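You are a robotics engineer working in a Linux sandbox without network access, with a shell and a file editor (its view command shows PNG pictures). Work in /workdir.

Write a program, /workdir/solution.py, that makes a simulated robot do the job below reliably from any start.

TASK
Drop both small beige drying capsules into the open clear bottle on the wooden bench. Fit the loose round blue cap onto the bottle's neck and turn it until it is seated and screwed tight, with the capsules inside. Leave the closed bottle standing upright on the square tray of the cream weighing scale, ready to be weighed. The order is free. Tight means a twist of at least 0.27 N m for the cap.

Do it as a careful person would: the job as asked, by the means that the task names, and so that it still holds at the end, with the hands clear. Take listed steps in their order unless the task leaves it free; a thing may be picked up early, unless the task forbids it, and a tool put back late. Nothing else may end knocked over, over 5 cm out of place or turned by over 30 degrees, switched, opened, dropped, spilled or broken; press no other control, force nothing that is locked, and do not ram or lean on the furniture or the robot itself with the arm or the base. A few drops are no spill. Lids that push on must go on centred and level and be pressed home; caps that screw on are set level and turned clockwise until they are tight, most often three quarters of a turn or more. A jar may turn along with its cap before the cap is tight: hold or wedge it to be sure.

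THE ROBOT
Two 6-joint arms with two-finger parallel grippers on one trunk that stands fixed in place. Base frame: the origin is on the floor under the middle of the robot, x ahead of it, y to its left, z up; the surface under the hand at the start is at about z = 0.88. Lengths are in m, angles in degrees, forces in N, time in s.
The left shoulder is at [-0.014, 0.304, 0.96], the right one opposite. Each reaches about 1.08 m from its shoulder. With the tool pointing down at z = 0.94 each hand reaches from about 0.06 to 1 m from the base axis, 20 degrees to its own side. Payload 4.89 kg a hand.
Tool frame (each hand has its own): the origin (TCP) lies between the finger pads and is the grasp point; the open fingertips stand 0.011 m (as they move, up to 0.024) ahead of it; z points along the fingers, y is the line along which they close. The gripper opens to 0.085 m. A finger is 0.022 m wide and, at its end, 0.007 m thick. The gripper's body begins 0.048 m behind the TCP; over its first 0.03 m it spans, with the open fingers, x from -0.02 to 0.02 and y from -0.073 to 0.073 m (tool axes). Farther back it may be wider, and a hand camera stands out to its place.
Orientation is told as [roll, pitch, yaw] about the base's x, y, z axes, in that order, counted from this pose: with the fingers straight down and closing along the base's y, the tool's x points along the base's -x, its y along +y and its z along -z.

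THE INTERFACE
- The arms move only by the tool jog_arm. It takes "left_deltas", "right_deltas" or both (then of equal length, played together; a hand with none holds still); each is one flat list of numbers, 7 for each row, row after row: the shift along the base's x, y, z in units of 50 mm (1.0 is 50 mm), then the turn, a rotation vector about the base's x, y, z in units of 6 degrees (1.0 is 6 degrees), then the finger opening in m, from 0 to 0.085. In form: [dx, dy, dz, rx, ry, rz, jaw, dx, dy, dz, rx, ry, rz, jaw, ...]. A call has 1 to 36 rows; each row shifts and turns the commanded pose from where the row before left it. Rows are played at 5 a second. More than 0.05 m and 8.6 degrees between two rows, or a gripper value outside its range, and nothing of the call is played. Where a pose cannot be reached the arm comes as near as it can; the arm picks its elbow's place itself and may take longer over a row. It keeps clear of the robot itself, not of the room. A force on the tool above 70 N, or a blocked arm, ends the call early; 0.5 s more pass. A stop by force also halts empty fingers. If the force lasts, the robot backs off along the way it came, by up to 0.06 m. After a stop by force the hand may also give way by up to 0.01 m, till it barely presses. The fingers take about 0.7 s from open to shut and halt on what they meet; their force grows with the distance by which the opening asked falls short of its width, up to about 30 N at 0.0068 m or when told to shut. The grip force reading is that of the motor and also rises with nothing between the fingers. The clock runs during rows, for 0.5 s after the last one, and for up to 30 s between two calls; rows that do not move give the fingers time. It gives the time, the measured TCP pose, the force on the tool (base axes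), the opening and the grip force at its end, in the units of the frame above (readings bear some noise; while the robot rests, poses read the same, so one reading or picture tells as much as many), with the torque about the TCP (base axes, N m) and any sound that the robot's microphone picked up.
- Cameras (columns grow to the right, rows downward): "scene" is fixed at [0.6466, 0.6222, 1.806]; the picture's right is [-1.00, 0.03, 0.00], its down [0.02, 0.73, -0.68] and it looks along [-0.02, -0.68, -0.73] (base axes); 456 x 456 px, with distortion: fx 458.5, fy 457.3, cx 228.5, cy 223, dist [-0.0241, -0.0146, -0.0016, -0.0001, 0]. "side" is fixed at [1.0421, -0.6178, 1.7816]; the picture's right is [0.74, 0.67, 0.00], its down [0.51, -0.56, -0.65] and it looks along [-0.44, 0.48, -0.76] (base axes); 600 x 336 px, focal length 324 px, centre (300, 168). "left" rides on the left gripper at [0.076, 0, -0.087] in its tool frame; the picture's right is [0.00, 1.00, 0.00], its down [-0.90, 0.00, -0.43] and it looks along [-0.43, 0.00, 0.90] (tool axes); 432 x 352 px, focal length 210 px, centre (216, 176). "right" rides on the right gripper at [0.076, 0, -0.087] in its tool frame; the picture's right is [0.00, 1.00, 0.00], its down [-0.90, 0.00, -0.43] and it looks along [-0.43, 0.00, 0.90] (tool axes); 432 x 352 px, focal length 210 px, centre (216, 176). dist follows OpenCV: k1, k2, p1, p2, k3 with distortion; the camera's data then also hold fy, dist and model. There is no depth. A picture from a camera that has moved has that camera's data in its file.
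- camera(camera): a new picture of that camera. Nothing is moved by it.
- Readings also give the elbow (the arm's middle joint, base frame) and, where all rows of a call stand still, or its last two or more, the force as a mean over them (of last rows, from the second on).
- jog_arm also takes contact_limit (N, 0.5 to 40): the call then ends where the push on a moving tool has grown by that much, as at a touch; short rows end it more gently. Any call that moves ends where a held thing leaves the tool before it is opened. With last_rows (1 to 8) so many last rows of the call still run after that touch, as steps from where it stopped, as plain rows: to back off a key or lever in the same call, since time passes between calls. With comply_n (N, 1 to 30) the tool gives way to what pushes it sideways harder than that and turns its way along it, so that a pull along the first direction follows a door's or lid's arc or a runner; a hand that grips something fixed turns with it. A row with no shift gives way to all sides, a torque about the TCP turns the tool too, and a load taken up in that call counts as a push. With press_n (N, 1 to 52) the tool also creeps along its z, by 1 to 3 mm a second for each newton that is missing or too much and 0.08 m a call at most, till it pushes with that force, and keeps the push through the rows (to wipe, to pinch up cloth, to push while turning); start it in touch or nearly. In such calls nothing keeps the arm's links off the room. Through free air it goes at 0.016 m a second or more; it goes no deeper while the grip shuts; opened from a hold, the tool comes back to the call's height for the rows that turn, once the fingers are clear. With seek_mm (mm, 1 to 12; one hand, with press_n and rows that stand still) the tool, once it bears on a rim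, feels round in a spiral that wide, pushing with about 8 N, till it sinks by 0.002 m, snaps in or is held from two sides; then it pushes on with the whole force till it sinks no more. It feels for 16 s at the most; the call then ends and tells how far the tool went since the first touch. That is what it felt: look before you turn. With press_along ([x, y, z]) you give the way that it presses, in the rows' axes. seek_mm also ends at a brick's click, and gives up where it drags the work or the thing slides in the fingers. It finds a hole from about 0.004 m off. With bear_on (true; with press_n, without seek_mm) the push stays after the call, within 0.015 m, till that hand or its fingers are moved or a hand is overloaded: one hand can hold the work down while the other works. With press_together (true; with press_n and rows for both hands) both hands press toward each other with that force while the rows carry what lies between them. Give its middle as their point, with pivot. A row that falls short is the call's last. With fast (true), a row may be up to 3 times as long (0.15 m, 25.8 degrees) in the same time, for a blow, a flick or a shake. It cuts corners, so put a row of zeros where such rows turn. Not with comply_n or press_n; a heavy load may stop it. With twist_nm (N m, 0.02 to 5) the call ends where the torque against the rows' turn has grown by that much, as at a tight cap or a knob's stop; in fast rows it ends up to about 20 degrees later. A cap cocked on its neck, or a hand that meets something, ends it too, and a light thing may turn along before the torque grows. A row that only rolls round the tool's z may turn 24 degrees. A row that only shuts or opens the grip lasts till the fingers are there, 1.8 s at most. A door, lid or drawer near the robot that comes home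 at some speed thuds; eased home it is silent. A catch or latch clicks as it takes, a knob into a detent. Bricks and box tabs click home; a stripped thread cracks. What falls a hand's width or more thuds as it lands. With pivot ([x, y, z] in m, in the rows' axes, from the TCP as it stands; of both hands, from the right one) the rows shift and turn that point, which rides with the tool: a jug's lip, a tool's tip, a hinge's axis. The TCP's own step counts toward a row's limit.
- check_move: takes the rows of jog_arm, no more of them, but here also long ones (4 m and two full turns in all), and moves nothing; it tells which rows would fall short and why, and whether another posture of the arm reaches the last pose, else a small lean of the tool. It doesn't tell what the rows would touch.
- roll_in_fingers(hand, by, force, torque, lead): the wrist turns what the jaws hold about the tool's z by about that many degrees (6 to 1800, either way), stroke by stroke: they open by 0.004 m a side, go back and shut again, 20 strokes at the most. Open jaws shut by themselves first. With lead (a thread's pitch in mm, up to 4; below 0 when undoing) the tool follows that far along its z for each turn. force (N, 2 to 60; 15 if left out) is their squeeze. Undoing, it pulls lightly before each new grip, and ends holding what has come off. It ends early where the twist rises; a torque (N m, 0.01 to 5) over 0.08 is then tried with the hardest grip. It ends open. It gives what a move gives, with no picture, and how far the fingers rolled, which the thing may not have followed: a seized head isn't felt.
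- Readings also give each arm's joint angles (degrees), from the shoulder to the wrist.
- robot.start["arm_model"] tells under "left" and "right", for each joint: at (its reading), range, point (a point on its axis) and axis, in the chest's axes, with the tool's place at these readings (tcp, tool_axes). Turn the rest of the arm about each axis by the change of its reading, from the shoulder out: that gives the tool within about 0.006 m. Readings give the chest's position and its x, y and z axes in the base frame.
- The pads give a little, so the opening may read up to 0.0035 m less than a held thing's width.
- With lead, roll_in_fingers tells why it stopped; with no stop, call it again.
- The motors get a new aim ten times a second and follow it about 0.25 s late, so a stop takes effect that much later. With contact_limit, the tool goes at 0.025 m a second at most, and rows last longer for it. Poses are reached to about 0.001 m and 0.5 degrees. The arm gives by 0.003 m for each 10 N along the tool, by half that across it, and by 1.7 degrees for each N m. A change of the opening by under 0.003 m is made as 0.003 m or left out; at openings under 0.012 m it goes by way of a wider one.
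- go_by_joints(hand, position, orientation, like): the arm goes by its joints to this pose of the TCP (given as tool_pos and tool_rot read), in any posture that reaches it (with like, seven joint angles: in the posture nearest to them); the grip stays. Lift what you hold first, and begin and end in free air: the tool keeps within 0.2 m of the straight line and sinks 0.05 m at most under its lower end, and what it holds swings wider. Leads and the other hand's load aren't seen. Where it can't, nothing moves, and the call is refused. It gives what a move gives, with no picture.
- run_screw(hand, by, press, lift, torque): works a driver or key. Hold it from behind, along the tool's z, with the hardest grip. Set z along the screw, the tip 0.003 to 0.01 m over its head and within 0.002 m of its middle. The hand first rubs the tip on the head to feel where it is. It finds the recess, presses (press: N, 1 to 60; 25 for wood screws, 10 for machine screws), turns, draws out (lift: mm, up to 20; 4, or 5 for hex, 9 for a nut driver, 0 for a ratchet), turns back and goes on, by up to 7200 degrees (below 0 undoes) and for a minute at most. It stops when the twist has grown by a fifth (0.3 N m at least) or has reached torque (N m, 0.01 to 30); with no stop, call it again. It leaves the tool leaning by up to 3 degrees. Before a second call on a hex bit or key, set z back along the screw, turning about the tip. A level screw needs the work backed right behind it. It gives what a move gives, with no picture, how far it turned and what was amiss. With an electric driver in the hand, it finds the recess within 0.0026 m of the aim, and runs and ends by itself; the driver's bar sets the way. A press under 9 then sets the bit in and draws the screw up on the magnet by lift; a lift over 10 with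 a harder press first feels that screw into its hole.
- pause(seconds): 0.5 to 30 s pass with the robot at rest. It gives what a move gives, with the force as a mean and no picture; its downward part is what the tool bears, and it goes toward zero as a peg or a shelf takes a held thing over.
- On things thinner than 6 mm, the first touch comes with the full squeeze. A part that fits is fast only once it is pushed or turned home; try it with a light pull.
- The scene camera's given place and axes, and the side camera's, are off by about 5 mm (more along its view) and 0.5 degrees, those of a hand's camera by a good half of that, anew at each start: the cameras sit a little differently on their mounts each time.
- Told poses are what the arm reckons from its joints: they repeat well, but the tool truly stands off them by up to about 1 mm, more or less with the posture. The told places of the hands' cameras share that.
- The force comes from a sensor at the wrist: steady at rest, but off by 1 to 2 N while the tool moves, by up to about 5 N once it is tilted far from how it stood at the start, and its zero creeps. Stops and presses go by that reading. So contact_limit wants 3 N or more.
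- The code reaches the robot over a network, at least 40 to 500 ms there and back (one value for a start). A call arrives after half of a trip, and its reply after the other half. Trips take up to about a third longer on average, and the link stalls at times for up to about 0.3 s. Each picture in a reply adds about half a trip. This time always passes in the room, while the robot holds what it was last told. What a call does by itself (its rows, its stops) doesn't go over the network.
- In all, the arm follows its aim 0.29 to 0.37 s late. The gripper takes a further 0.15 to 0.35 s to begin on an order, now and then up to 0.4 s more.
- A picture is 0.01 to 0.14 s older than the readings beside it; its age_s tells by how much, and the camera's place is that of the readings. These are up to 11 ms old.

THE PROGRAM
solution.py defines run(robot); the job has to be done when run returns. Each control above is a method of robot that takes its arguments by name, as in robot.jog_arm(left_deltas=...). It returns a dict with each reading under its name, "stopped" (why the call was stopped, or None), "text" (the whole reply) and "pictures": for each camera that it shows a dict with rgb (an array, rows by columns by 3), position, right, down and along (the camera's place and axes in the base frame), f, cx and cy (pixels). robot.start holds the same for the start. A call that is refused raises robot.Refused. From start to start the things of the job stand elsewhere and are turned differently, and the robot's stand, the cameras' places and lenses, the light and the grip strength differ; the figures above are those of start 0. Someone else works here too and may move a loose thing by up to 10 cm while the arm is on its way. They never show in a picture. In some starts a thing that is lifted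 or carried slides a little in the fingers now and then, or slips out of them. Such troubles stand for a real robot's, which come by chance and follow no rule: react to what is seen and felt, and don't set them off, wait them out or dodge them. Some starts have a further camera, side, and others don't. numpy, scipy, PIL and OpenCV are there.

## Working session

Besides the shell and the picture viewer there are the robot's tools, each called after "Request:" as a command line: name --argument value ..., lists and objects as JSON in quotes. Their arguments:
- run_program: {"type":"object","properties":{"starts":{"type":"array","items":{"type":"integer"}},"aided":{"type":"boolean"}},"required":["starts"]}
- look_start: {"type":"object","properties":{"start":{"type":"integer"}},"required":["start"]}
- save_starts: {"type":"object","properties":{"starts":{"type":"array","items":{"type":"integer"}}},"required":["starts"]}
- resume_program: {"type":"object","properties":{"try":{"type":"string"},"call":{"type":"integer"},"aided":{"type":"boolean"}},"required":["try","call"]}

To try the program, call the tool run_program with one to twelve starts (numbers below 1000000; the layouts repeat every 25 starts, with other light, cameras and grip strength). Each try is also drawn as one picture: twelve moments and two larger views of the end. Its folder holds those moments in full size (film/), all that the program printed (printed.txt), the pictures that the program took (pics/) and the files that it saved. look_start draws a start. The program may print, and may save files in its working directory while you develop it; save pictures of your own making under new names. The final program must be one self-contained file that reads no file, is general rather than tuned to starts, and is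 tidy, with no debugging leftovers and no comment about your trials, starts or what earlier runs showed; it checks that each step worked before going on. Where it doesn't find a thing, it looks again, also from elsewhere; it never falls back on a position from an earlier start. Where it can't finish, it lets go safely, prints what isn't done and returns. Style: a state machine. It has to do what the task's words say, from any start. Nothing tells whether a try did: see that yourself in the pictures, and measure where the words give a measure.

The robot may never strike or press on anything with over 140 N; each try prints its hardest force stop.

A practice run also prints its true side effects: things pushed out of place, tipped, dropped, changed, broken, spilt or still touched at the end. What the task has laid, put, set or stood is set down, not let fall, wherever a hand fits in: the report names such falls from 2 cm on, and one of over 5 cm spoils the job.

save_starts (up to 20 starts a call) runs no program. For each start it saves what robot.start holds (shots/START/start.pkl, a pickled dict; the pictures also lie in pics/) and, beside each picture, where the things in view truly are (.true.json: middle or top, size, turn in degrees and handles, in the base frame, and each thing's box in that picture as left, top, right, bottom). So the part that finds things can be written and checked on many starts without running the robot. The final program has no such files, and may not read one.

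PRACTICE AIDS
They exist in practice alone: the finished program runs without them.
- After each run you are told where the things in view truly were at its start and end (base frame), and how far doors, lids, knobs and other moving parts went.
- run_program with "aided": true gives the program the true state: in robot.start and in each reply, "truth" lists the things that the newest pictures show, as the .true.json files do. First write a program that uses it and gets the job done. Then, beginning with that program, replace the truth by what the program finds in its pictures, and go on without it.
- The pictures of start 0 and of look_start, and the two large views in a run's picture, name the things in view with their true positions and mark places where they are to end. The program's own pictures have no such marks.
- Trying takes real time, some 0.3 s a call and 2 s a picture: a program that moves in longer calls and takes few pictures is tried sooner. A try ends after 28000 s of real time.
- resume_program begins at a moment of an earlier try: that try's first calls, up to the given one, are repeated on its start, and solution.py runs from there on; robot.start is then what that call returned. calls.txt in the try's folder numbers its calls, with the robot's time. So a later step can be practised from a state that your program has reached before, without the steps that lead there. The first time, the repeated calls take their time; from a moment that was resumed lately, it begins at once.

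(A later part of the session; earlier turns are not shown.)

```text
truly, at the start (base frame, m): desiccant capsule middle [0.261, -0.155, 0.895], turned -52.0 degrees; sample bottle middle [0.537, 0.059, 0.948], turned -62.0 degrees; desiccant capsule middle [0.413, -0.122, 0.895], turned 114.0 degrees; counting scale dish top [0.92, -0.22, 0.975], turned -90.0 degrees; cap middle [0.376, 0.14, 0.893], turned -90.0 degrees; hex bolt middle [0.53, -0.224, 0.887], turned -89.0 degrees; large nut middle [0.542, -0.147, 0.888], turned -96.0 degrees; sanding block middle [0.466, 0.26, 0.895], turned -10.0 degrees; ground spacer middle [0.546, 0.15, 0.886], turned -78.0 degrees; large nut middle [0.632, -0.146, 0.888], turned -97.0 degrees; hex bolt middle [0.568, -0.357, 0.887], turned -91.0 degrees; large nut middle [0.633, -0.1, 0.888], turned -96.0 degrees; hex bolt middle [0.653, -0.224, 0.887], turned -83.0 degrees; hex bolt middle [0.619, -0.357, 0.887], turned -96.0 degrees; large nut middle [0.679, -0.101, 0.888], turned -86.0 degrees
truly, at the end (base frame, m): desiccant capsule middle [0.54, 0.055, 0.9], turned -101.0 degrees; sample bottle middle [0.537, 0.059, 0.948], turned -62.0 degrees; desiccant capsule middle [0.537, 0.059, 0.93], turned 90.0 degrees; counting scale dish top [0.92, -0.22, 0.975], turned -90.0 degrees; cap middle [0.454, 0.094, 0.893], turned -177.0 degrees; ground spacer middle [0.546, 0.15, 0.886], turned -78.0 degrees; large nut middle [0.633, -0.1, 0.888], turned -96.0 degrees; large nut middle [0.542, -0.147, 0.888], turned -96.0 degrees; sanding block middle [0.466, 0.26, 0.895], turned -10.0 degrees; large nut middle [0.679, -0.101, 0.888], turned -86.0 degrees; large nut middle [0.632, -0.146, 0.888], turned -97.0 degrees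; hex bolt middle [0.53, -0.224, 0.887], turned -89.0 degrees; hex bolt middle [0.653, -0.224, 0.887], turned -83.0 degrees; square nut blank middle [0.55, 0.38, 0.885], turned -90.0 degrees; thickness gauge switch middle [0.873, 0.08, 1.058], turned to 0.0 degrees (shut 0.0, open 90.0); counting scale zero button middle [0.755, -0.245, 0.93], slid to -0.0 (shut 0.0, open 0.004)
truly, parts that move: thickness gauge switch turns from 0 (shut) to 90 (open) degrees: 0 at the start, 0 to 0 on the way, 0 at the end; thickness gauge lever turns from 0 (shut) to 70 (open) degrees: -0 at the start, -0 to -0 on the way, -0 at the end; hand tapper carriage slides from 0 (shut) to 100 (open) mm: 0 at the start, 0 to 0 on the way, 0 at the end; hand tapper crank turns from 0 (shut) to 2345 (open) degrees: 0 at the start, 0 to 0 on the way, 0 at the end; thickness gauge plunger slides from 0 (shut) to 58 (open) mm: -0 at the start, -0 to -0 on the way, -0 at the end; counting scale zero button slides from 0 (shut) to 4 (open) mm: -0 at the start, -0 to -0 on the way, -0 at the end; counting scale piece dial turns from 0 (shut) to 180 (open) degrees: 0 at the start, 0 to 0 on the way, 0 at the end; counting scale pan slides from -3 (shut) to 14 (open) mm: 0 at the start, 0 to 0 on the way, 0 at the end
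rue
after drop 92.7 [('capsule', [0.54, 0.055, 0.9], 0), (' bottle', [0.537, 0.059, 0.948], 0), ('capsule', [0.537, 0.059, 0.93], 0), ('cap', [0.376, 0.14, 0.893], 0)]
flipped 102.4 [('capsule', [0.54, 0.055, 0.9], 0), (' bottle', [0.537, 0.059, 0.948], 0), ('capsule', [0.537, 0.059, 0.93], 0)]
side -17.44966704124745 35
side look 106.0 [('capsule', [0.54, 0.055, 0.9], 0), (' bottle', [0.537, 0.059, 0.948], 0), ('capsule', [0.537, 0.059, 0.93], 0), ('cap', [0.376, 0.14, 0.893], 0)]
watch 110.1 [('capsule', [0.54, 0.055, 0.9], 0), (' bottle', [0.537, 0.059, 0.948], 0), ('capsule', [0.537, 0.059, 0.93], 0), ('cap', [0.376, 0.14, 0.893], 0)]
watch 112.6 [('capsule', [0.54, 0.055, 0.9], 0), (' bottle', [0.537, 0.059, 0.948], 0), ('capsule', [0.537, 0.059, 0.93], 0), ('cap', [0.376, 0.14, 0.893], 0)]
side near 112.6 [('capsule', [0.54, 0.055, 0.9], 0), (' bottle', [0.537, 0.059, 0.948], 0), ('capsule', [0.537, 0.059, 0.93], 0), ('cap', [0.376, 0.14, 0.893], 0)]
held 122.5 [('capsule', [0.541, 0.055, 0.9], 0), (' bottle', [0.537, 0.059, 0.948], 0), ('capsule', [0.537, 0.059, 0.93], 0), ('cap', [0.376, 0.14, 0.893], 0)]
held 122.5 [('capsule', [0.541, 0.055, 0.9], 0), (' bottle', [0.537, 0.059, 0.948], 0), ('capsule', [0.537, 0.059, 0.93], 0), ('cap', [0.376, 0.14, 0.893], 0)]
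cap look 125.5 [('capsule', [0.54, 0.055, 0.9], 0), (' bottle', [0.537, 0.059, 0.948], 0), ('capsule', [0.537, 0.059, 0.93], 0), ('cap', [0.376, 0.14, 0.893], 0)]
calib 130.8 [('capsule', [0.54, 0.055, 0.9], 0), (' bottle', [0.537, 0.059, 0.948], 0), ('capsule', [0.537, 0.059, 0.93], 0), ('cap', [0.376, 0.14, 0.893], 0)]
calib 135.5 [('capsule', [0.54, 0.055, 0.9], 0), (' bottle', [0.537, 0.059, 0.948], 0), ('capsule', [0.537, 0.059, 0.93], 0), ('cap', [0.376, 0.14, 0.893], 0)]
calib 140.2 [('capsule', [0.54, 0.055, 0.9], 0), (' bottle', [0.537, 0.059, 0.948], 0), ('capsule', [0.537, 0.059, 0.93], 0), ('cap', [0.376, 0.14, 0.893], 0)]
plan 0.015 Pose(at=array([0.376, 0.14 , 0.907]), yaw=-41.559879061409916, tilt=0)
cap near 146.9 [('capsule', [0.54, 0.055, 0.9], 0), (' bottle', [0.537, 0.059, 0.948], 0), ('capsule', [0.537, 0.059, 0.93], 0), ('cap', [0.376, 0.14, 0.893], 0)]
cap gripped 151.8 [('capsule', [0.54, 0.055, 0.9], 0), (' bottle', [0.537, 0.059, 0.948], 0), ('capsule', [0.537, 0.059, 0.93], 0), ('cap', [0.376, 0.14, 0.893], 0)]
TROUBLE the left hand did not get there: stopped in row 10 (left hand): the held thing left the tool; the commanded pose is now the measured one carry cap

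start 4: the program ran to its end; ended at 309 s after 136 calls; force stops 0; side effects: none; picture: runs/007_start4/film.png
truly, at the start (base frame, m): desiccant capsule middle [0.478, 0.121, 0.895], turned -115.0 degrees; sample bottle middle [0.734, 0.082, 0.948], turned 32.0 degrees; desiccant capsule middle [0.396, -0.126, 0.895], turned -171.0 degrees; counting scale dish top [0.92, -0.17, 0.975], turned -90.0 degrees; cap middle [0.546, 0.19, 0.893], turned -90.0 degrees; sanding block middle [0.636, 0.31, 0.895], turned -10.0 degrees; square nut blank middle [0.55, 0.43, 0.885], turned -90.0 degrees; ground spacer middle [0.716, 0.2, 0.886], turned -78.0 degrees
truly, at the end (base frame, m): desiccant capsule middle [0.926, -0.164, 0.988], turned -92.0 degrees; sample bottle middle [0.92, -0.171, 1.042], turned 18.0 degrees; desiccant capsule middle [0.919, -0.187, 0.988], turned -85.0 degrees; counting scale dish top [0.92, -0.17, 0.974], turned -90.0 degrees; cap middle [0.92, -0.171, 1.103], turned -80.0 degrees; counting scale piece dial middle [0.748, -0.258, 0.922], turned to 0.0 degrees (shut 0.0, open 180.0); counting scale pan middle [0.92, -0.17, 0.978], slid to 0.001 (shut -0.003, open 0.014); counting scale switch middle [0.82, -0.312, 0.922], turned to -0.0 degrees (shut 0.0, open 90.0); hex bolt middle [0.653, -0.174, 0.887], turned -83.0 degrees; large nut middle [0.632, -0.096, 0.888], turned -97.0 degrees; large nut middle [0.679, -0.051, 0.888], turned -86.0 degrees; hex bolt middle [0.619, -0.307, 0.887], turned -96.0 degrees; thickness gauge lever middle [0.928, 0.072, 1.152], turned to -0.0 degrees (shut 0.0, open 70.0); large nut middle [0.633, -0.05, 0.888], turned -96.0 degrees; hex bolt middle [0.568, -0.307, 0.887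], turned -91.0 degrees; hex bolt middle [0.53, -0.174, 0.887], turned -89.0 degrees
truly, parts that move: thickness gauge switch turns from 0 (shut) to 90 (open) degrees: 0 at the start, 0 to 0 on the way, 0 at the end; thickness gauge lever turns from 0 (shut) to 70 (open) degrees: -0 at the start, -0 to -0 on the way, -0 at the end; hand tapper crank turns from 0 (shut) to 2345 (open) degrees: 0 at the start, 0 to 0 on the way, 0 at the end; thickness gauge plunger slides from 0 (shut) to 58 (open) mm: -0 at the start, -0 to -0 on the way, -0 at the end; counting scale zero button slides from 0 (shut) to 4 (open) mm: -0 at the start, -0 to -0 on the way, -0 at the end; counting scale piece dial turns from 0 (shut) to 180 (open) degrees: 0 at the start, 0 to 0 on the way, 0 at the end; counting scale pan slides from -3 (shut) to 14 (open) mm: 0 at the start, 0 to 2.5 on the way, 1 at the end; counting scale switch turns from 0 (shut) to 90 (open) degrees: -0 at the start, -0 to -0 on the way, -0 at the end
), yaw=-71.6, tilt=-0.4) [-0.6  1.   4.4] [-0.01  0.13  0.06] None
Pose(at=array([0.7352, 0.0812, 1.0258]), yaw=-116.4, tilt=-0.4) [-2.1  1.5  5.8] [0.02 0.1  0.04] None
Pose(at=array([0.7346, 0.0808, 1.0225]), yaw=18.30000000000001, tilt=-0.3) [0.  0.  4.2] [0.05 0.05 0.05] None
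Pose(at=array([0.7349, 0.0809, 1.0221]), yaw=-26.69999999999999, tilt=-0.2) [-1.1  1.1  5.2] [0.1  0.15 0.06] None
Pose(at=array([0.735 , 0.0814, 1.0218]), yaw=-71.70000000000002, tilt=-0.3) [-0.7  0.7  5. ] [-0.03  0.04  0.05] None
Pose(at=array([0.7354, 0.0814, 1.0213]), yaw=-116.70000000000002, tilt=-0.3) [-1.3  0.7  5.4] [0.07 0.1  0.05] None
Pose(at=array([0.7352, 0.0812, 1.0194]), yaw=18.400000000000006, tilt=-0.4) [-1.2  0.1  6. ] [0.12 0.12 0.07] None
Pose(at=array([0.7353, 0.0812, 1.0193]), yaw=6.900000000000006, tilt=-0.4) [-0.6  0.   0.7] [ 0.09  0.03 -0.29] stopped in row 4 (left hand): the torque grew by the amount asked; the commanded pose is now the measured one
5.400000000000006 [0.03 0.06 0.32]
2.4000000000000057 [ 0.11 -0.03  0.37]
-0.30000000000001137 [ 0.02 -0.07  0.44]
-3.3000000000000114 [0.   0.1  0.47]
tight 271.2 [('capsule', [0.739, 0.089, 0.894], 90), (' bottle', [0.735, 0.081, 0.948], 0), ('capsule', [0.738, 0.065, 0.894], 90), ('cap', [0.735, 0.081, 1.009], 0)]
capped 278.8 [('capsule', [0.739, 0.089, 0.894], 90), (' bottle', [0.735, 0.081, 0.948], 0), ('capsule', [0.738, 0.065, 0.894], 90), ('cap', [0.735, 0.081, 1.009], 0)]
lifted 281.6 [('capsule', [0.739, 0.088, 0.894], 90), (' bottle', [0.735, 0.08, 0.948], 0), ('capsule', [0.738, 0.064, 0.894], 90), ('cap', [0.735, 0.081, 1.009], 0)]
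carry 285.4 [('capsule', [0.739, 0.089, 1.025], 90), (' bottle', [0.735, 0.081, 1.079], 0), ('capsule', [0.738, 0.065, 1.025], 90), ('cap', [0.735, 0.081, 1.14], 0)]
carry 291.2 [('capsule', [0.714, -0.202, 1.022], 90), (' bottle', [0.707, -0.209, 1.076], 0), ('capsule', [0.707, -0.225, 1.022], 90), ('cap', [0.707, -0.209, 1.137], 0)]
carry 296.0 [('capsule', [0.926, -0.163, 1.023], 90), (' bottle', [0.92, -0.169, 1.077], 0), ('capsule', [0.919, -0.186, 1.023], 90), ('cap', [0.92, -0.17, 1.137], 0)]
touch True [ 0.9199 -0.1709  1.054 ]
placed 305.6 [('capsule', [0.926, -0.164, 0.988], 90), (' bottle', [0.92, -0.171, 1.042], 0), ('capsule', [0.919, -0.187, 0.988], 90), ('cap', [0.92, -0.171, 1.103], 0)]
end 308.4 [('capsule', [0.926, -0.164, 0.988], 90), (' bottle', [0.92, -0.171, 1.042], 0), ('capsule', [0.919, -0.187, 0.988], 90), ('cap', [0.92, -0.171, 1.103], 0)]

start 5: the program ran to its end; ended at 265 s after 139 calls; force stops 0; side effects: none; picture: runs/007_start5/film.png
truly, at the start (base frame, m): desiccant capsule middle [0.455, -0.267, 0.895], turned 0.0 degrees; sample bottle middle [0.366, 0.167, 0.948], turned 77.0 degrees; desiccant capsule middle [0.494, 0.033, 0.895], turned 104.0 degrees; counting scale dish top [0.92, -0.12, 0.975], turned -90.0 degrees; hex bolt middle [0.568, -0.257, 0.887], turned -91.0 degrees; hex bolt middle [0.53, -0.124, 0.887], turned -89.0 degrees; hex bolt middle [0.619, -0.257, 0.887], turned -96.0 degrees; large nut middle [0.542, -0.047, 0.888], turned -96.0 degrees; hex bolt middle [0.653, -0.124, 0.887], turned -83.0 degrees; counting scale piece dial middle [0.748, -0.208, 0.922], turned to 0.0 degrees (shut 0.0, open 180.0); battery pack middle [0.63, -0.38, 0.909], turned -90.0 degrees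; counting scale zero button middle [0.755, -0.145, 0.93], slid to -0.0 (shut 0.0, open 0.004); large nut middle [0.632, -0.046, 0.888], turned -97.0 degrees; cap middle [0.444, 0.24, 0.893], turned -90.0 degrees; sanding block middle [0.534, 0.36, 0.895], turned -10.0 degrees; large nut middle [0.633, 0.0, 0.888], turned -96.0 degrees
truly, at the end (base frame, m): desiccant capsule middle [0.936, -0.129, 0.994], turned -15.0 degrees; sample bottle middle [0.919, -0.121, 1.042], turned 38.0 degrees; desiccant capsule middle [0.916, -0.107, 0.994], turned -2.0 degrees; counting scale dish top [0.92, -0.12, 0.974], turned -90.0 degrees; cap middle [0.919, -0.121, 1.103], turned -133.0 degrees; counting scale piece dial middle [0.748, -0.208, 0.922], turned to 0.0 degrees (shut 0.0, open 180.0); counting scale pan middle [0.92, -0.12, 0.978], slid to 0.0011 (shut -0.003, open 0.014); counting scale switch middle [0.82, -0.262, 0.922], turned to -0.0 degrees (shut 0.0, open 90.0); hex bolt middle [0.653, -0.124, 0.887], turned -83.0 degrees; large nut middle [0.632, -0.046, 0.888], turned -97.0 degrees; large nut middle [0.679, -0.001, 0.888], turned -86.0 degrees; hex bolt middle [0.619, -0.257, 0.887], turned -96.0 degrees; large nut middle [0.633, 0.0, 0.888], turned -96.0 degrees; thickness gauge lever middle [0.928, 0.122, 1.152], turned to -0.0 degrees (shut 0.0, open 70.0); hex bolt middle [0.568, -0.257, 0.887], turned -91.0 degrees; hex bolt middle [0.53, -0.124, 0.887], turned -89.0 degrees
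truly, parts that move: counting scale piece dial turns from 0 (shut) to 180 (open) degrees: 0 at the start, 0 to 0 on the way, 0 at the end; counting scale zero button slides from 0 (shut) to 4 (open) mm: -0 at the start, -0 to -0 on the way, -0 at the end; thickness gauge switch turns from 0 (shut) to 90 (open) degrees: 0 at the start, 0 to 0 on the way, 0 at the end; thickness gauge lever turns from 0 (shut) to 70 (open) degrees: -0 at the start, -0 to -0 on the way, -0 at the end; thickness gauge plunger slides from 0 (shut) to 58 (open) mm: -0 at the start, -0 to -0 on the way, -0 at the end; counting scale pan slides from -3 (shut) to 14 (open) mm: 0 at the start, 0 to 1.6 on the way, 1.1 at the end; counting scale switch turns from 0 (shut) to 90 (open) degrees: -0 at the start, -0 to -0 on the way, -0 at the end; fitting bench second drawer slides from 0 (shut) to 370 (open) mm: 0 at the start, 0 to 0 on the way, 0 at the end
84.70000000000002, tilt=0.1) [-0.4  4.4  4.8] [ 0.21 -0.02  0.06] None
Pose(at=array([0.3658, 0.167 , 1.0254]), yaw=-129.7, tilt=0.1) [1.6 3.4 4.4] [-0.02 -0.03  0.05] None
Pose(at=array([0.3645, 0.1666, 1.0232]), yaw=5.400000000000006, tilt=-0.1) [-1.   3.4  5.5] [-0.02  0.14  0.05] None
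Pose(at=array([0.3646, 0.1676, 1.0228]), yaw=-39.5, tilt=0.0) [-1.2  4.9  4.7] [0.18 0.13 0.04] None
Pose(at=array([0.3657, 0.168 , 1.0223]), yaw=-84.5, tilt=0.1) [0.1 4.9 4.3] [0.08 0.03 0.04] None
Pose(at=array([0.3661, 0.1673, 1.0219]), yaw=-129.3, tilt=0.1) [2.7 3.9 4.2] [ 0.03 -0.06  0.05] None
Pose(at=array([0.3646, 0.1664, 1.0192]), yaw=5.599999999999994, tilt=-0.2) [-1.2  3.4  5. ] [-0.02  0.11  0.06] None
Pose(at=array([0.3645, 0.1667, 1.0191]), yaw=-4.599999999999994, tilt=0.0) [-0.1  1.2 -0.5] [-0.08  0.12 -0.27] stopped in row 4 (left hand): the torque grew by the amount asked; the commanded pose is now the measured one
-6.400000000000006 [-0.03 -0.01  0.28]
-9.699999999999989 [-0.06  0.12  0.32]
-12.199999999999989 [-0.06  0.1   0.39]
-15.199999999999989 [-0.02  0.02  0.44]
-18.099999999999994 [-0.01  0.07  0.49]
tight 231.3 [('capsule', [0.383, 0.171, 0.9], 0), (' bottle', [0.366, 0.167, 0.948], 0), ('capsule', [0.355, 0.176, 0.9], 180), ('cap', [0.366, 0.167, 1.009], 0)]
capped 236.3 [('capsule', [0.384, 0.171, 0.9], 0), (' bottle', [0.366, 0.167, 0.948], 0), ('capsule', [0.355, 0.176, 0.9], 180), ('cap', [0.366, 0.167, 1.009], 0)]
lifted 238.4 [('capsule', [0.383, 0.171, 0.92], 0), (' bottle', [0.366, 0.167, 0.968], 0), ('capsule', [0.355, 0.176, 0.921], 180), ('cap', [0.366, 0.167, 1.029], 0)]
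carry 241.5 [('capsule', [0.384, 0.17, 1.051], 0), (' bottle', [0.366, 0.167, 1.098], 0), ('capsule', [0.355, 0.176, 1.05], 180), ('cap', [0.365, 0.167, 1.159], 0)]
carry 249.1 [('capsule', [0.727, -0.177, 1.05], 0), (' bottle', [0.711, -0.169, 1.098], 0), ('capsule', [0.708, -0.155, 1.05], 180), ('cap', [0.711, -0.169, 1.159], 0)]
carry 253.2 [('capsule', [0.937, -0.129, 1.05], 0), (' bottle', [0.92, -0.12, 1.097], 0), ('capsule', [0.917, -0.107, 1.049], 180), ('cap', [0.92, -0.12, 1.158], 0)]
touch True [ 0.9201 -0.1204  1.0341]
placed 262.5 [('capsule', [0.936, -0.129, 0.994], 0), (' bottle', [0.919, -0.121, 1.042], 0), ('capsule', [0.916, -0.107, 0.994], 180), ('cap', [0.919, -0.121, 1.103], 0)]
end 264.7 [('capsule', [0.936, -0.129, 0.994], 0), (' bottle', [0.919, -0.121, 1.042], 0), ('capsule', [0.916, -0.107, 0.994], 180), ('cap', [0.919, -0.121, 1.103], 0)]

start 6: the program ran to its end; ended at 248 s after 137 calls; force stops 0; side effects: none; picture: runs/007_start6/film.png
truly, at the start (base frame, m): desiccant capsule middle [0.278, -0.373, 0.895], turned 77.0 degrees; sample bottle middle [0.37, 0.018, 0.948], turned 33.0 degrees; desiccant capsule middle [0.314, 0.14, 0.895], turned 105.0 degrees; counting scale dish top [0.87, -0.17, 0.975], turned -90.0 degrees; hex bolt middle [0.48, -0.174, 0.887], turned -89.0 degrees; large nut middle [0.492, -0.097, 0.888], turned -96.0 degrees; hex bolt middle [0.518, -0.307, 0.887], turned -91.0 degrees; large nut middle [0.582, -0.096, 0.888], turned -97.0 degrees; hex bolt middle [0.603, -0.174, 0.887], turned -83.0 degrees; hex bolt middle [0.569, -0.307, 0.887], turned -96.0 degrees; large nut middle [0.583, -0.05, 0.888], turned -96.0 degrees; counting scale zero button middle [0.705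, -0.195, 0.93], slid to -0.0 (shut 0.0, open 0.004); cap middle [0.43, 0.134, 0.893], turned -90.0 degrees; counting scale piece dial middle [0.698, -0.258, 0.922], turned to 0.0 degrees (shut 0.0, open 180.0); large nut middle [0.629, -0.051, 0.888], turned -86.0 degrees
truly, at the end (base frame, m): desiccant capsule middle [0.871, -0.165, 0.988], turned 63.0 degrees; sample bottle middle [0.87, -0.17, 1.042], turned 3.0 degrees; desiccant capsule middle [0.859, -0.185, 0.994], turned 143.0 degrees; counting scale dish top [0.87, -0.17, 0.974], turned -90.0 degrees; cap middle [0.87, -0.17, 1.103], turned -109.0 degrees; counting scale pan middle [0.87, -0.17, 0.978], slid to 0.0011 (shut -0.003, open 0.014); counting scale switch middle [0.77, -0.312, 0.922], turned to -0.0 degrees (shut 0.0, open 90.0); hex bolt middle [0.603, -0.174, 0.887], turned -83.0 degrees; large nut middle [0.582, -0.096, 0.888], turned -97.0 degrees; large nut middle [0.629, -0.051, 0.888], turned -86.0 degrees; hex bolt middle [0.569, -0.307, 0.887], turned -96.0 degrees; large nut middle [0.583, -0.05, 0.888], turned -96.0 degrees; thickness gauge lever middle [0.878, 0.072, 1.152], turned to -0.0 degrees (shut 0.0, open 70.0); hex bolt middle [0.518, -0.307, 0.887], turned -91.0 degrees; hex bolt middle [0.48, -0.174, 0.887], turned -89.0 degrees; large nut middle [0.492, -0.097, 0.888], turned -96.0 degrees
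truly, parts that move: counting scale zero button slides from 0 (shut) to 4 (open) mm: -0 at the start, -0 to -0 on the way, -0 at the end; counting scale piece dial turns from 0 (shut) to 180 (open) degrees: 0 at the start, 0 to 0 on the way, 0 at the end; thickness gauge switch turns from 0 (shut) to 90 (open) degrees: 0 at the start, 0 to 0 on the way, 0 at the end; thickness gauge lever turns from 0 (shut) to 70 (open) degrees: -0 at the start, -0 to -0 on the way, -0 at the end; thickness gauge plunger slides from 0 (shut) to 58 (open) mm: -0 at the start, -0 to -0 on the way, -0 at the end; hand tapper crank turns from 0 (shut) to 2345 (open) degrees: 0 at the start, 0 to 0 on the way, 0 at the end; hand tapper spindle slides from 0 (shut) to 11 (open) mm: 0 at the start, 0 to 0 on the way, 0 at the end; counting scale switch turns from 0 (shut) to 90 (open) degrees: -0 at the start, -0 to -0 on the way, -0 at the end
 0.07] None
Pose(at=array([0.3698, 0.0179, 1.0261]), yaw=-97.4, tilt=-0.2) [1.9 1.3 5.2] [-0.02  0.27  0.06] None
Pose(at=array([0.3701, 0.0177, 1.0257]), yaw=-142.3, tilt=-0.1) [1.8 1.7 2.7] [0.02 0.07 0.04] None
Pose(at=array([0.3698, 0.0177, 1.0237]), yaw=-7.199999999999989, tilt=-0.1) [0.1 0.2 4.5] [0.06 0.14 0.06] None
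Pose(at=array([0.3699, 0.0179, 1.0232]), yaw=-52.599999999999994, tilt=-0.2) [ 1.3 -0.6  4.2] [ 0.28 -0.03  0.01] None
Pose(at=array([0.3697, 0.0178, 1.0227]), yaw=-97.29999999999998, tilt=-0.1) [2.4 1.3 2.5] [0.04 0.03 0.03] None
Pose(at=array([0.3698, 0.0178, 1.0222]), yaw=-142.2, tilt=-0.1) [0.9 0.7 5. ] [0.03 0.13 0.05] None
Pose(at=array([0.3691, 0.0178, 1.0204]), yaw=-7.599999999999994, tilt=-0.2) [-1.6  2.8  5.1] [0.08 0.27 0.06] None
Pose(at=array([0.369 , 0.018 , 1.0203]), yaw=-19.30000000000001, tilt=-0.1) [0.4 0.9 1.2] [ 0.02  0.24 -0.32] stopped in row 4 (left hand): the torque grew by the amount asked; the commanded pose is now the measured one
-21.0 [0.08 0.16 0.29]
-23.80000000000001 [-0.01  0.11  0.35]
-26.80000000000001 [0.03 0.09 0.4 ]
-29.599999999999994 [-0.01  0.01  0.48]
tight 216.5 [('capsule', [0.368, 0.023, 0.894], 90), (' bottle', [0.37, 0.018, 0.948], 0), ('capsule', [0.368, 0.0, 0.9], 180), ('cap', [0.37, 0.018, 1.009], 0)]
capped 222.1 [('capsule', [0.368, 0.023, 0.894], 90), (' bottle', [0.37, 0.018, 0.948], 0), ('capsule', [0.368, -0.001, 0.9], 180), ('cap', [0.37, 0.018, 1.009], 0)]
lifted 224.1 [('capsule', [0.368, 0.023, 0.914], 90), (' bottle', [0.37, 0.018, 0.968], 0), ('capsule', [0.368, -0.001, 0.92], 180), ('cap', [0.37, 0.017, 1.029], 0)]
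carry 226.9 [('capsule', [0.368, 0.023, 1.046], 90), (' bottle', [0.37, 0.017, 1.099], 0), ('capsule', [0.368, -0.001, 1.051], 180), ('cap', [0.37, 0.017, 1.16], 0)]
carry 232.8 [('capsule', [0.661, -0.205, 1.046], 89), (' bottle', [0.661, -0.211, 1.1], 1), ('capsule', [0.649, -0.226, 1.052], 179), ('cap', [0.661, -0.211, 1.16], 1)]
carry 236.7 [('capsule', [0.872, -0.163, 1.046], 90), (' bottle', [0.871, -0.169, 1.1], 0), ('capsule', [0.86, -0.184, 1.052], 180), ('cap', [0.871, -0.169, 1.16], 0)]
touch True [ 0.8702 -0.1706  1.0322]
placed 245.8 [('capsule', [0.871, -0.165, 0.988], 90), (' bottle', [0.87, -0.17, 1.042], 0), ('capsule', [0.859, -0.185, 0.994], 180), ('cap', [0.87, -0.17, 1.103], 0)]
end 247.7 [('capsule', [0.871, -0.165, 0.988], 90), (' bottle', [0.87, -0.17, 1.042], 0), ('capsule', [0.859, -0.185, 0.994], 180), ('cap', [0.87, -0.17, 1.103], 0)]

start 19: the program ran to its end; ended at 286 s after 139 calls; force stops 0; side effects: none; picture: runs/007_start19/film.png
truly, at the start (base frame, m): desiccant capsule middle [0.446, 0.055, 0.895], turned -76.0 degrees; sample bottle middle [0.293, 0.035, 0.948], turned 155.0 degrees; desiccant capsule middle [0.389, -0.271, 0.895], turned 16.0 degrees; counting scale dish top [0.92, -0.12, 0.975], turned -90.0 degrees; hex bolt middle [0.568, -0.257, 0.887], turned -91.0 degrees; hex bolt middle [0.53, -0.124, 0.887], turned -89.0 degrees; hex bolt middle [0.619, -0.257, 0.887], turned -96.0 degrees; battery pack middle [0.63, -0.38, 0.909], turned -90.0 degrees; hex bolt middle [0.653, -0.124, 0.887], turned -83.0 degrees; large nut middle [0.542, -0.047, 0.888], turned -96.0 degrees; counting scale piece dial middle [0.748, -0.208, 0.922], turned to 0.0 degrees (shut 0.0, open 180.0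); counting scale zero button middle [0.755, -0.145, 0.93], slid to -0.0 (shut 0.0, open 0.004); large nut middle [0.632, -0.046, 0.888], turned -97.0 degrees; large nut middle [0.633, 0.0, 0.888], turned -96.0 degrees; counting scale switch middle [0.82, -0.262, 0.922], turned to -0.0 degrees (shut 0.0, open 90.0); battery pack middle [0.65, -0.49, 0.909], turned -90.0 degrees
truly, at the end (base frame, m): desiccant capsule middle [0.912, -0.108, 0.994], turned -91.0 degrees; sample bottle middle [0.919, -0.119, 1.042], turned 122.0 degrees; desiccant capsule middle [0.918, -0.132, 0.988], turned -70.0 degrees; counting scale dish top [0.92, -0.12, 0.974], turned -90.0 degrees; cap middle [0.919, -0.119, 1.103], turned -124.0 degrees; counting scale piece dial middle [0.748, -0.208, 0.922], turned to 0.0 degrees (shut 0.0, open 180.0); counting scale pan middle [0.92, -0.12, 0.978], slid to 0.0011 (shut -0.003, open 0.014); counting scale switch middle [0.82, -0.262, 0.922], turned to -0.0 degrees (shut 0.0, open 90.0); hex bolt middle [0.653, -0.124, 0.887], turned -83.0 degrees; large nut middle [0.632, -0.046, 0.888], turned -97.0 degrees; large nut middle [0.679, -0.001, 0.888], turned -86.0 degrees; hex bolt middle [0.619, -0.257, 0.887], turned -96.0 degrees; large nut middle [0.633, 0.0, 0.888], turned -96.0 degrees; thickness gauge lever middle [0.928, 0.122, 1.152], turned to -0.0 degrees (shut 0.0, open 70.0); hex bolt middle [0.568, -0.257, 0.887], turned -91.0 degrees; hex bolt middle [0.53, -0.124, 0.887], turned -89.0 degrees
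truly, parts that move: counting scale piece dial turns from 0 (shut) to 180 (open) degrees: 0 at the start, 0 to 0 on the way, 0 at the end; counting scale zero button slides from 0 (shut) to 4 (open) mm: -0 at the start, -0 to -0 on the way, -0 at the end; counting scale switch turns from 0 (shut) to 90 (open) degrees: -0 at the start, -0 to -0 on the way, -0 at the end; thickness gauge switch turns from 0 (shut) to 90 (open) degrees: 0 at the start, 0 to 0 on the way, 0 at the end; thickness gauge lever turns from 0 (shut) to 70 (open) degrees: -0 at the start, -0 to -0 on the way, -0 at the end; thickness gauge plunger slides from 0 (shut) to 58 (open) mm: -0 at the start, -0 to -0 on the way, -0 at the end; counting scale pan slides from -3 (shut) to 14 (open) mm: 0 at the start, 0 to 1.6 on the way, 1.1 at the end; fitting bench third drawer slides from 0 (shut) to 370 (open) mm: 0 at the start, 0 to 0 on the way, 0 at the end
929, 0.0353, 1.0261]), yaw=-103.79999999999998, tilt=-0.1) [-2.   0.1  5.1] [0.03 0.17 0.04] None
Pose(at=array([0.2923, 0.0354, 1.0255]), yaw=-148.7, tilt=-0.1) [-0.9  1.5  4.9] [0.08 0.07 0.05] None
Pose(at=array([0.293 , 0.0348, 1.0237]), yaw=-13.5, tilt=-0.1) [-0.5  0.6  4. ] [0.09 0.07 0.06] None
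Pose(at=array([0.2927, 0.0345, 1.0232]), yaw=-58.599999999999994, tilt=-0.1) [-1.2  0.3  3.5] [0.07 0.07 0.07] None
Pose(at=array([0.2926, 0.0346, 1.0228]), yaw=-103.9, tilt=-0.2) [-2.   0.8  4.1] [0.   0.13 0.05] None
Pose(at=array([0.2928, 0.035 , 1.0222]), yaw=-148.8, tilt=-0.4) [-3.4  0.6  3.9] [-0.02  0.08  0.04] None
Pose(at=array([0.2928, 0.0351, 1.0198]), yaw=-13.599999999999994, tilt=-0.2) [-0.2  0.1  4.1] [0.05 0.14 0.05] None
Pose(at=array([0.2926, 0.0351, 1.0195]), yaw=-24.19999999999999, tilt=-0.2) [0.  0.3 0.4] [ 0.02  0.07 -0.26] stopped in row 4 (left hand): the torque grew by the amount asked; the commanded pose is now the measured one
-25.400000000000006 [-0.03  0.01  0.28]
-28.5 [-0.01  0.04  0.34]
-31.400000000000006 [0.01 0.04 0.39]
-34.0 [0.03 0.07 0.43]
-37.099999999999994 [-0.04  0.06  0.49]
tight 248.7 [('capsule', [0.281, 0.041, 0.9], 0), (' bottle', [0.292, 0.035, 0.948], 0), ('capsule', [0.298, 0.025, 0.894], 90), ('cap', [0.292, 0.035, 1.009], 0)]
capped 255.2 [('capsule', [0.281, 0.041, 0.9], 0), (' bottle', [0.292, 0.035, 0.948], 0), ('capsule', [0.298, 0.024, 0.894], 90), ('cap', [0.292, 0.035, 1.009], 0)]
lifted 257.7 [('capsule', [0.281, 0.041, 0.92], 0), (' bottle', [0.293, 0.035, 0.968], 0), ('capsule', [0.299, 0.024, 0.914], 90), ('cap', [0.293, 0.035, 1.029], 0)]
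carry 261.1 [('capsule', [0.281, 0.041, 1.052], 0), (' bottle', [0.292, 0.035, 1.1], 0), ('capsule', [0.299, 0.024, 1.046], 90), ('cap', [0.292, 0.035, 1.161], 0)]
carry 268.7 [('capsule', [0.705, -0.157, 1.052], 1), (' bottle', [0.712, -0.169, 1.1], 1), ('capsule', [0.711, -0.181, 1.046], 90), ('cap', [0.712, -0.169, 1.161], 1)]
carry 273.1 [('capsule', [0.913, -0.108, 1.052], 0), (' bottle', [0.92, -0.119, 1.1], 0), ('capsule', [0.919, -0.132, 1.046], 90), ('cap', [0.921, -0.119, 1.161], 0)]
touch True [ 0.9207 -0.1196  1.0338]
placed 283.3 [('capsule', [0.912, -0.108, 0.994], 0), (' bottle', [0.919, -0.119, 1.042], 0), ('capsule', [0.918, -0.132, 0.988], 90), ('cap', [0.919, -0.119, 1.103], 0)]
end 285.7 [('capsule', [0.912, -0.108, 0.994], 0), (' bottle', [0.919, -0.119, 1.042], 0), ('capsule', [0.918, -0.132, 0.988], 90), ('cap', [0.919, -0.119, 1.103], 0)]

start 21: the program ran to its end; ended at 302 s after 141 calls; force stops 0; side effects: none; picture: runs/007_start21/film.png
truly, at the start (base frame, m): desiccant capsule middle [0.293, -0.091, 0.895], turned -9.0 degrees; sample bottle middle [0.748, 0.054, 0.948], turned -168.0 degrees; desiccant capsule middle [0.517, 0.127, 0.895], turned -42.0 degrees; counting scale dish top [0.92, -0.22, 0.975], turned -90.0 degrees; cap middle [0.449, 0.14, 0.893], turned -90.0 degrees; sanding block middle [0.539, 0.26, 0.895], turned -10.0 degrees; ground spacer middle [0.619, 0.15, 0.886], turned -78.0 degrees; large nut middle [0.542, -0.147, 0.888], turned -96.0 degrees; hex bolt middle [0.53, -0.224, 0.887], turned -89.0 degrees; square nut blank middle [0.55, 0.38, 0.885], turned -90.0 degrees; large nut middle [0.632, -0.146, 0.888], turned -97.0 degrees; large nut middle [0.633, -0.1, 0.888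], turned -96.0 degrees; hex bolt middle [0.653, -0.224, 0.887], turned -83.0 degrees; hex bolt middle [0.568, -0.357, 0.887], turned -91.0 degrees; large nut middle [0.679, -0.101, 0.888], turned -86.0 degrees
truly, at the end (base frame, m): desiccant capsule middle [0.917, -0.213, 0.988], turned 159.0 degrees; sample bottle middle [0.92, -0.22, 1.042], turned 173.0 degrees; desiccant capsule middle [0.916, -0.214, 1.007], turned 113.0 degrees; counting scale dish top [0.92, -0.22, 0.974], turned -90.0 degrees; cap middle [0.92, -0.22, 1.103], turned -78.0 degrees; counting scale zero button middle [0.755, -0.245, 0.93], slid to -0.0 (shut 0.0, open 0.004); counting scale piece dial middle [0.748, -0.308, 0.922], turned to 0.0 degrees (shut 0.0, open 180.0); counting scale pan middle [0.92, -0.22, 0.978], slid to 0.0011 (shut -0.003, open 0.014); counting scale switch middle [0.82, -0.362, 0.922], turned to -0.0 degrees (shut 0.0, open 90.0); hex bolt middle [0.653, -0.224, 0.887], turned -83.0 degrees; large nut middle [0.632, -0.146, 0.888], turned -97.0 degrees; large nut middle [0.679, -0.101, 0.888], turned -86.0 degrees; large nut middle [0.633, -0.1, 0.888], turned -96.0 degrees; hex bolt middle [0.619, -0.357, 0.887], turned -96.0 degrees; thickness gauge lever middle [0.928, 0.022, 1.152], turned to -0.0 degrees (shut 0.0, open 70.0); hex bolt middle [0.53, -0.224, 0.887], turned -89.0 degrees
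truly, parts that move: thickness gauge switch turns from 0 (shut) to 90 (open) degrees: 0 at the start, 0 to 0 on the way, 0 at the end; hand tapper crank turns from 0 (shut) to 2345 (open) degrees: 0 at the start, 0 to 0 on the way, 0 at the end; thickness gauge lever turns from 0 (shut) to 70 (open) degrees: -0 at the start, -0 to -0 on the way, -0 at the end; thickness gauge plunger slides from 0 (shut) to 58 (open) mm: -0 at the start, -0 to -0 on the way, -0 at the end; hand tapper carriage slides from 0 (shut) to 100 (open) mm: 0 at the start, 0 to 0 on the way, 0 at the end; hand tapper spindle slides from 0 (shut) to 11 (open) mm: 0 at the start, 0 to 0 on the way, 0 at the end; counting scale zero button slides from 0 (shut) to 4 (open) mm: -0 at the start, -0 to -0 on the way, -0 at the end; counting scale piece dial turns from 0 (shut) to 180 (open) degrees: 0 at the start, 0 to 0 on the way, 0 at the end
7473, 0.0548, 1.0252]), yaw=-72.69999999999999, tilt=0.2) [-0.2  0.9  3.4] [-0.04  0.01  0.05] None
Pose(at=array([0.7476, 0.0546, 1.0246]), yaw=-117.6, tilt=0.2) [-1.8  1.6  4. ] [0.1  0.05 0.05] None
Pose(at=array([0.7471, 0.0546, 1.0222]), yaw=17.0, tilt=-0.1) [-1.9  1.   3.4] [-0.02 -0.06  0.05] None
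Pose(at=array([0.7474, 0.0551, 1.0219]), yaw=-27.69999999999999, tilt=0.1) [-2.   1.3  3.5] [-0.05 -0.01  0.05] None
Pose(at=array([0.7478, 0.0552, 1.0214]), yaw=-72.9, tilt=0.2) [-2.6  3.4  4. ] [ 0.01 -0.07  0.05] None
Pose(at=array([0.7475, 0.0551, 1.0209]), yaw=-117.6, tilt=0.3) [0.6 1.7 5.2] [ 0.02 -0.01  0.05] None
Pose(at=array([0.7472, 0.054 , 1.0182]), yaw=17.0, tilt=0.0) [-3.1  1.9  5.1] [0.12 0.06 0.06] None
Pose(at=array([0.747 , 0.0547, 1.0182]), yaw=6.599999999999994, tilt=0.1) [-1.2  0.4  0.2] [ 0.04 -0.05 -0.26] stopped in row 4 (left hand): the torque grew by the amount asked; the commanded pose is now the measured one
4.699999999999989 [ 0.04 -0.13  0.27]
2.0 [ 0.   -0.05  0.33]
-1.0999999999999943 [-0.01 -0.04  0.39]
-3.9000000000000057 [-0.01 -0.05  0.44]
-6.900000000000006 [ 0.07 -0.1   0.5 ]
tight 264.6 [('capsule', [0.742, 0.061, 0.894], 90), (' bottle', [0.748, 0.055, 0.948], 0), ('capsule', [0.742, 0.06, 0.913], 90), ('cap', [0.748, 0.055, 1.009], 0)]
capped 271.9 [('capsule', [0.743, 0.061, 0.894], 90), (' bottle', [0.748, 0.055, 0.948], 0), ('capsule', [0.742, 0.06, 0.913], 90), ('cap', [0.748, 0.055, 1.009], 0)]
lifted 274.5 [('capsule', [0.743, 0.061, 0.914], 90), (' bottle', [0.748, 0.055, 0.968], 0), ('capsule', [0.742, 0.059, 0.933], 90), ('cap', [0.748, 0.055, 1.029], 0)]
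carry 278.0 [('capsule', [0.743, 0.061, 1.046], 90), (' bottle', [0.748, 0.055, 1.1], 0), ('capsule', [0.743, 0.059, 1.064], 90), ('cap', [0.748, 0.055, 1.16], 0)]
carry 283.6 [('capsule', [0.703, -0.238, 1.046], 90), (' bottle', [0.707, -0.246, 1.1], 0), ('capsule', [0.702, -0.24, 1.065], 90), ('cap', [0.707, -0.246, 1.161], 0)]
carry 288.1 [('capsule', [0.916, -0.212, 1.046], 90), (' bottle', [0.92, -0.219, 1.1], 1), ('capsule', [0.915, -0.213, 1.064], 90), ('cap', [0.92, -0.219, 1.16], 1)]
touch True [ 0.9202 -0.2206  1.0362]
placed 298.3 [('capsule', [0.917, -0.213, 0.988], 90), (' bottle', [0.92, -0.22, 1.042], 0), ('capsule', [0.916, -0.214, 1.007], 90), ('cap', [0.92, -0.22, 1.103], 0)]
end 301.0 [('capsule', [0.917, -0.213, 0.988], 90), (' bottle', [0.92, -0.22, 1.042], 0), ('capsule', [0.916, -0.214, 1.007], 90), ('cap', [0.92, -0.22, 1.103], 0)]

start 22: the program ran to its end; ended at 269 s after 143 calls; force stops 0; side effects: none; picture: runs/007_start22/film.png
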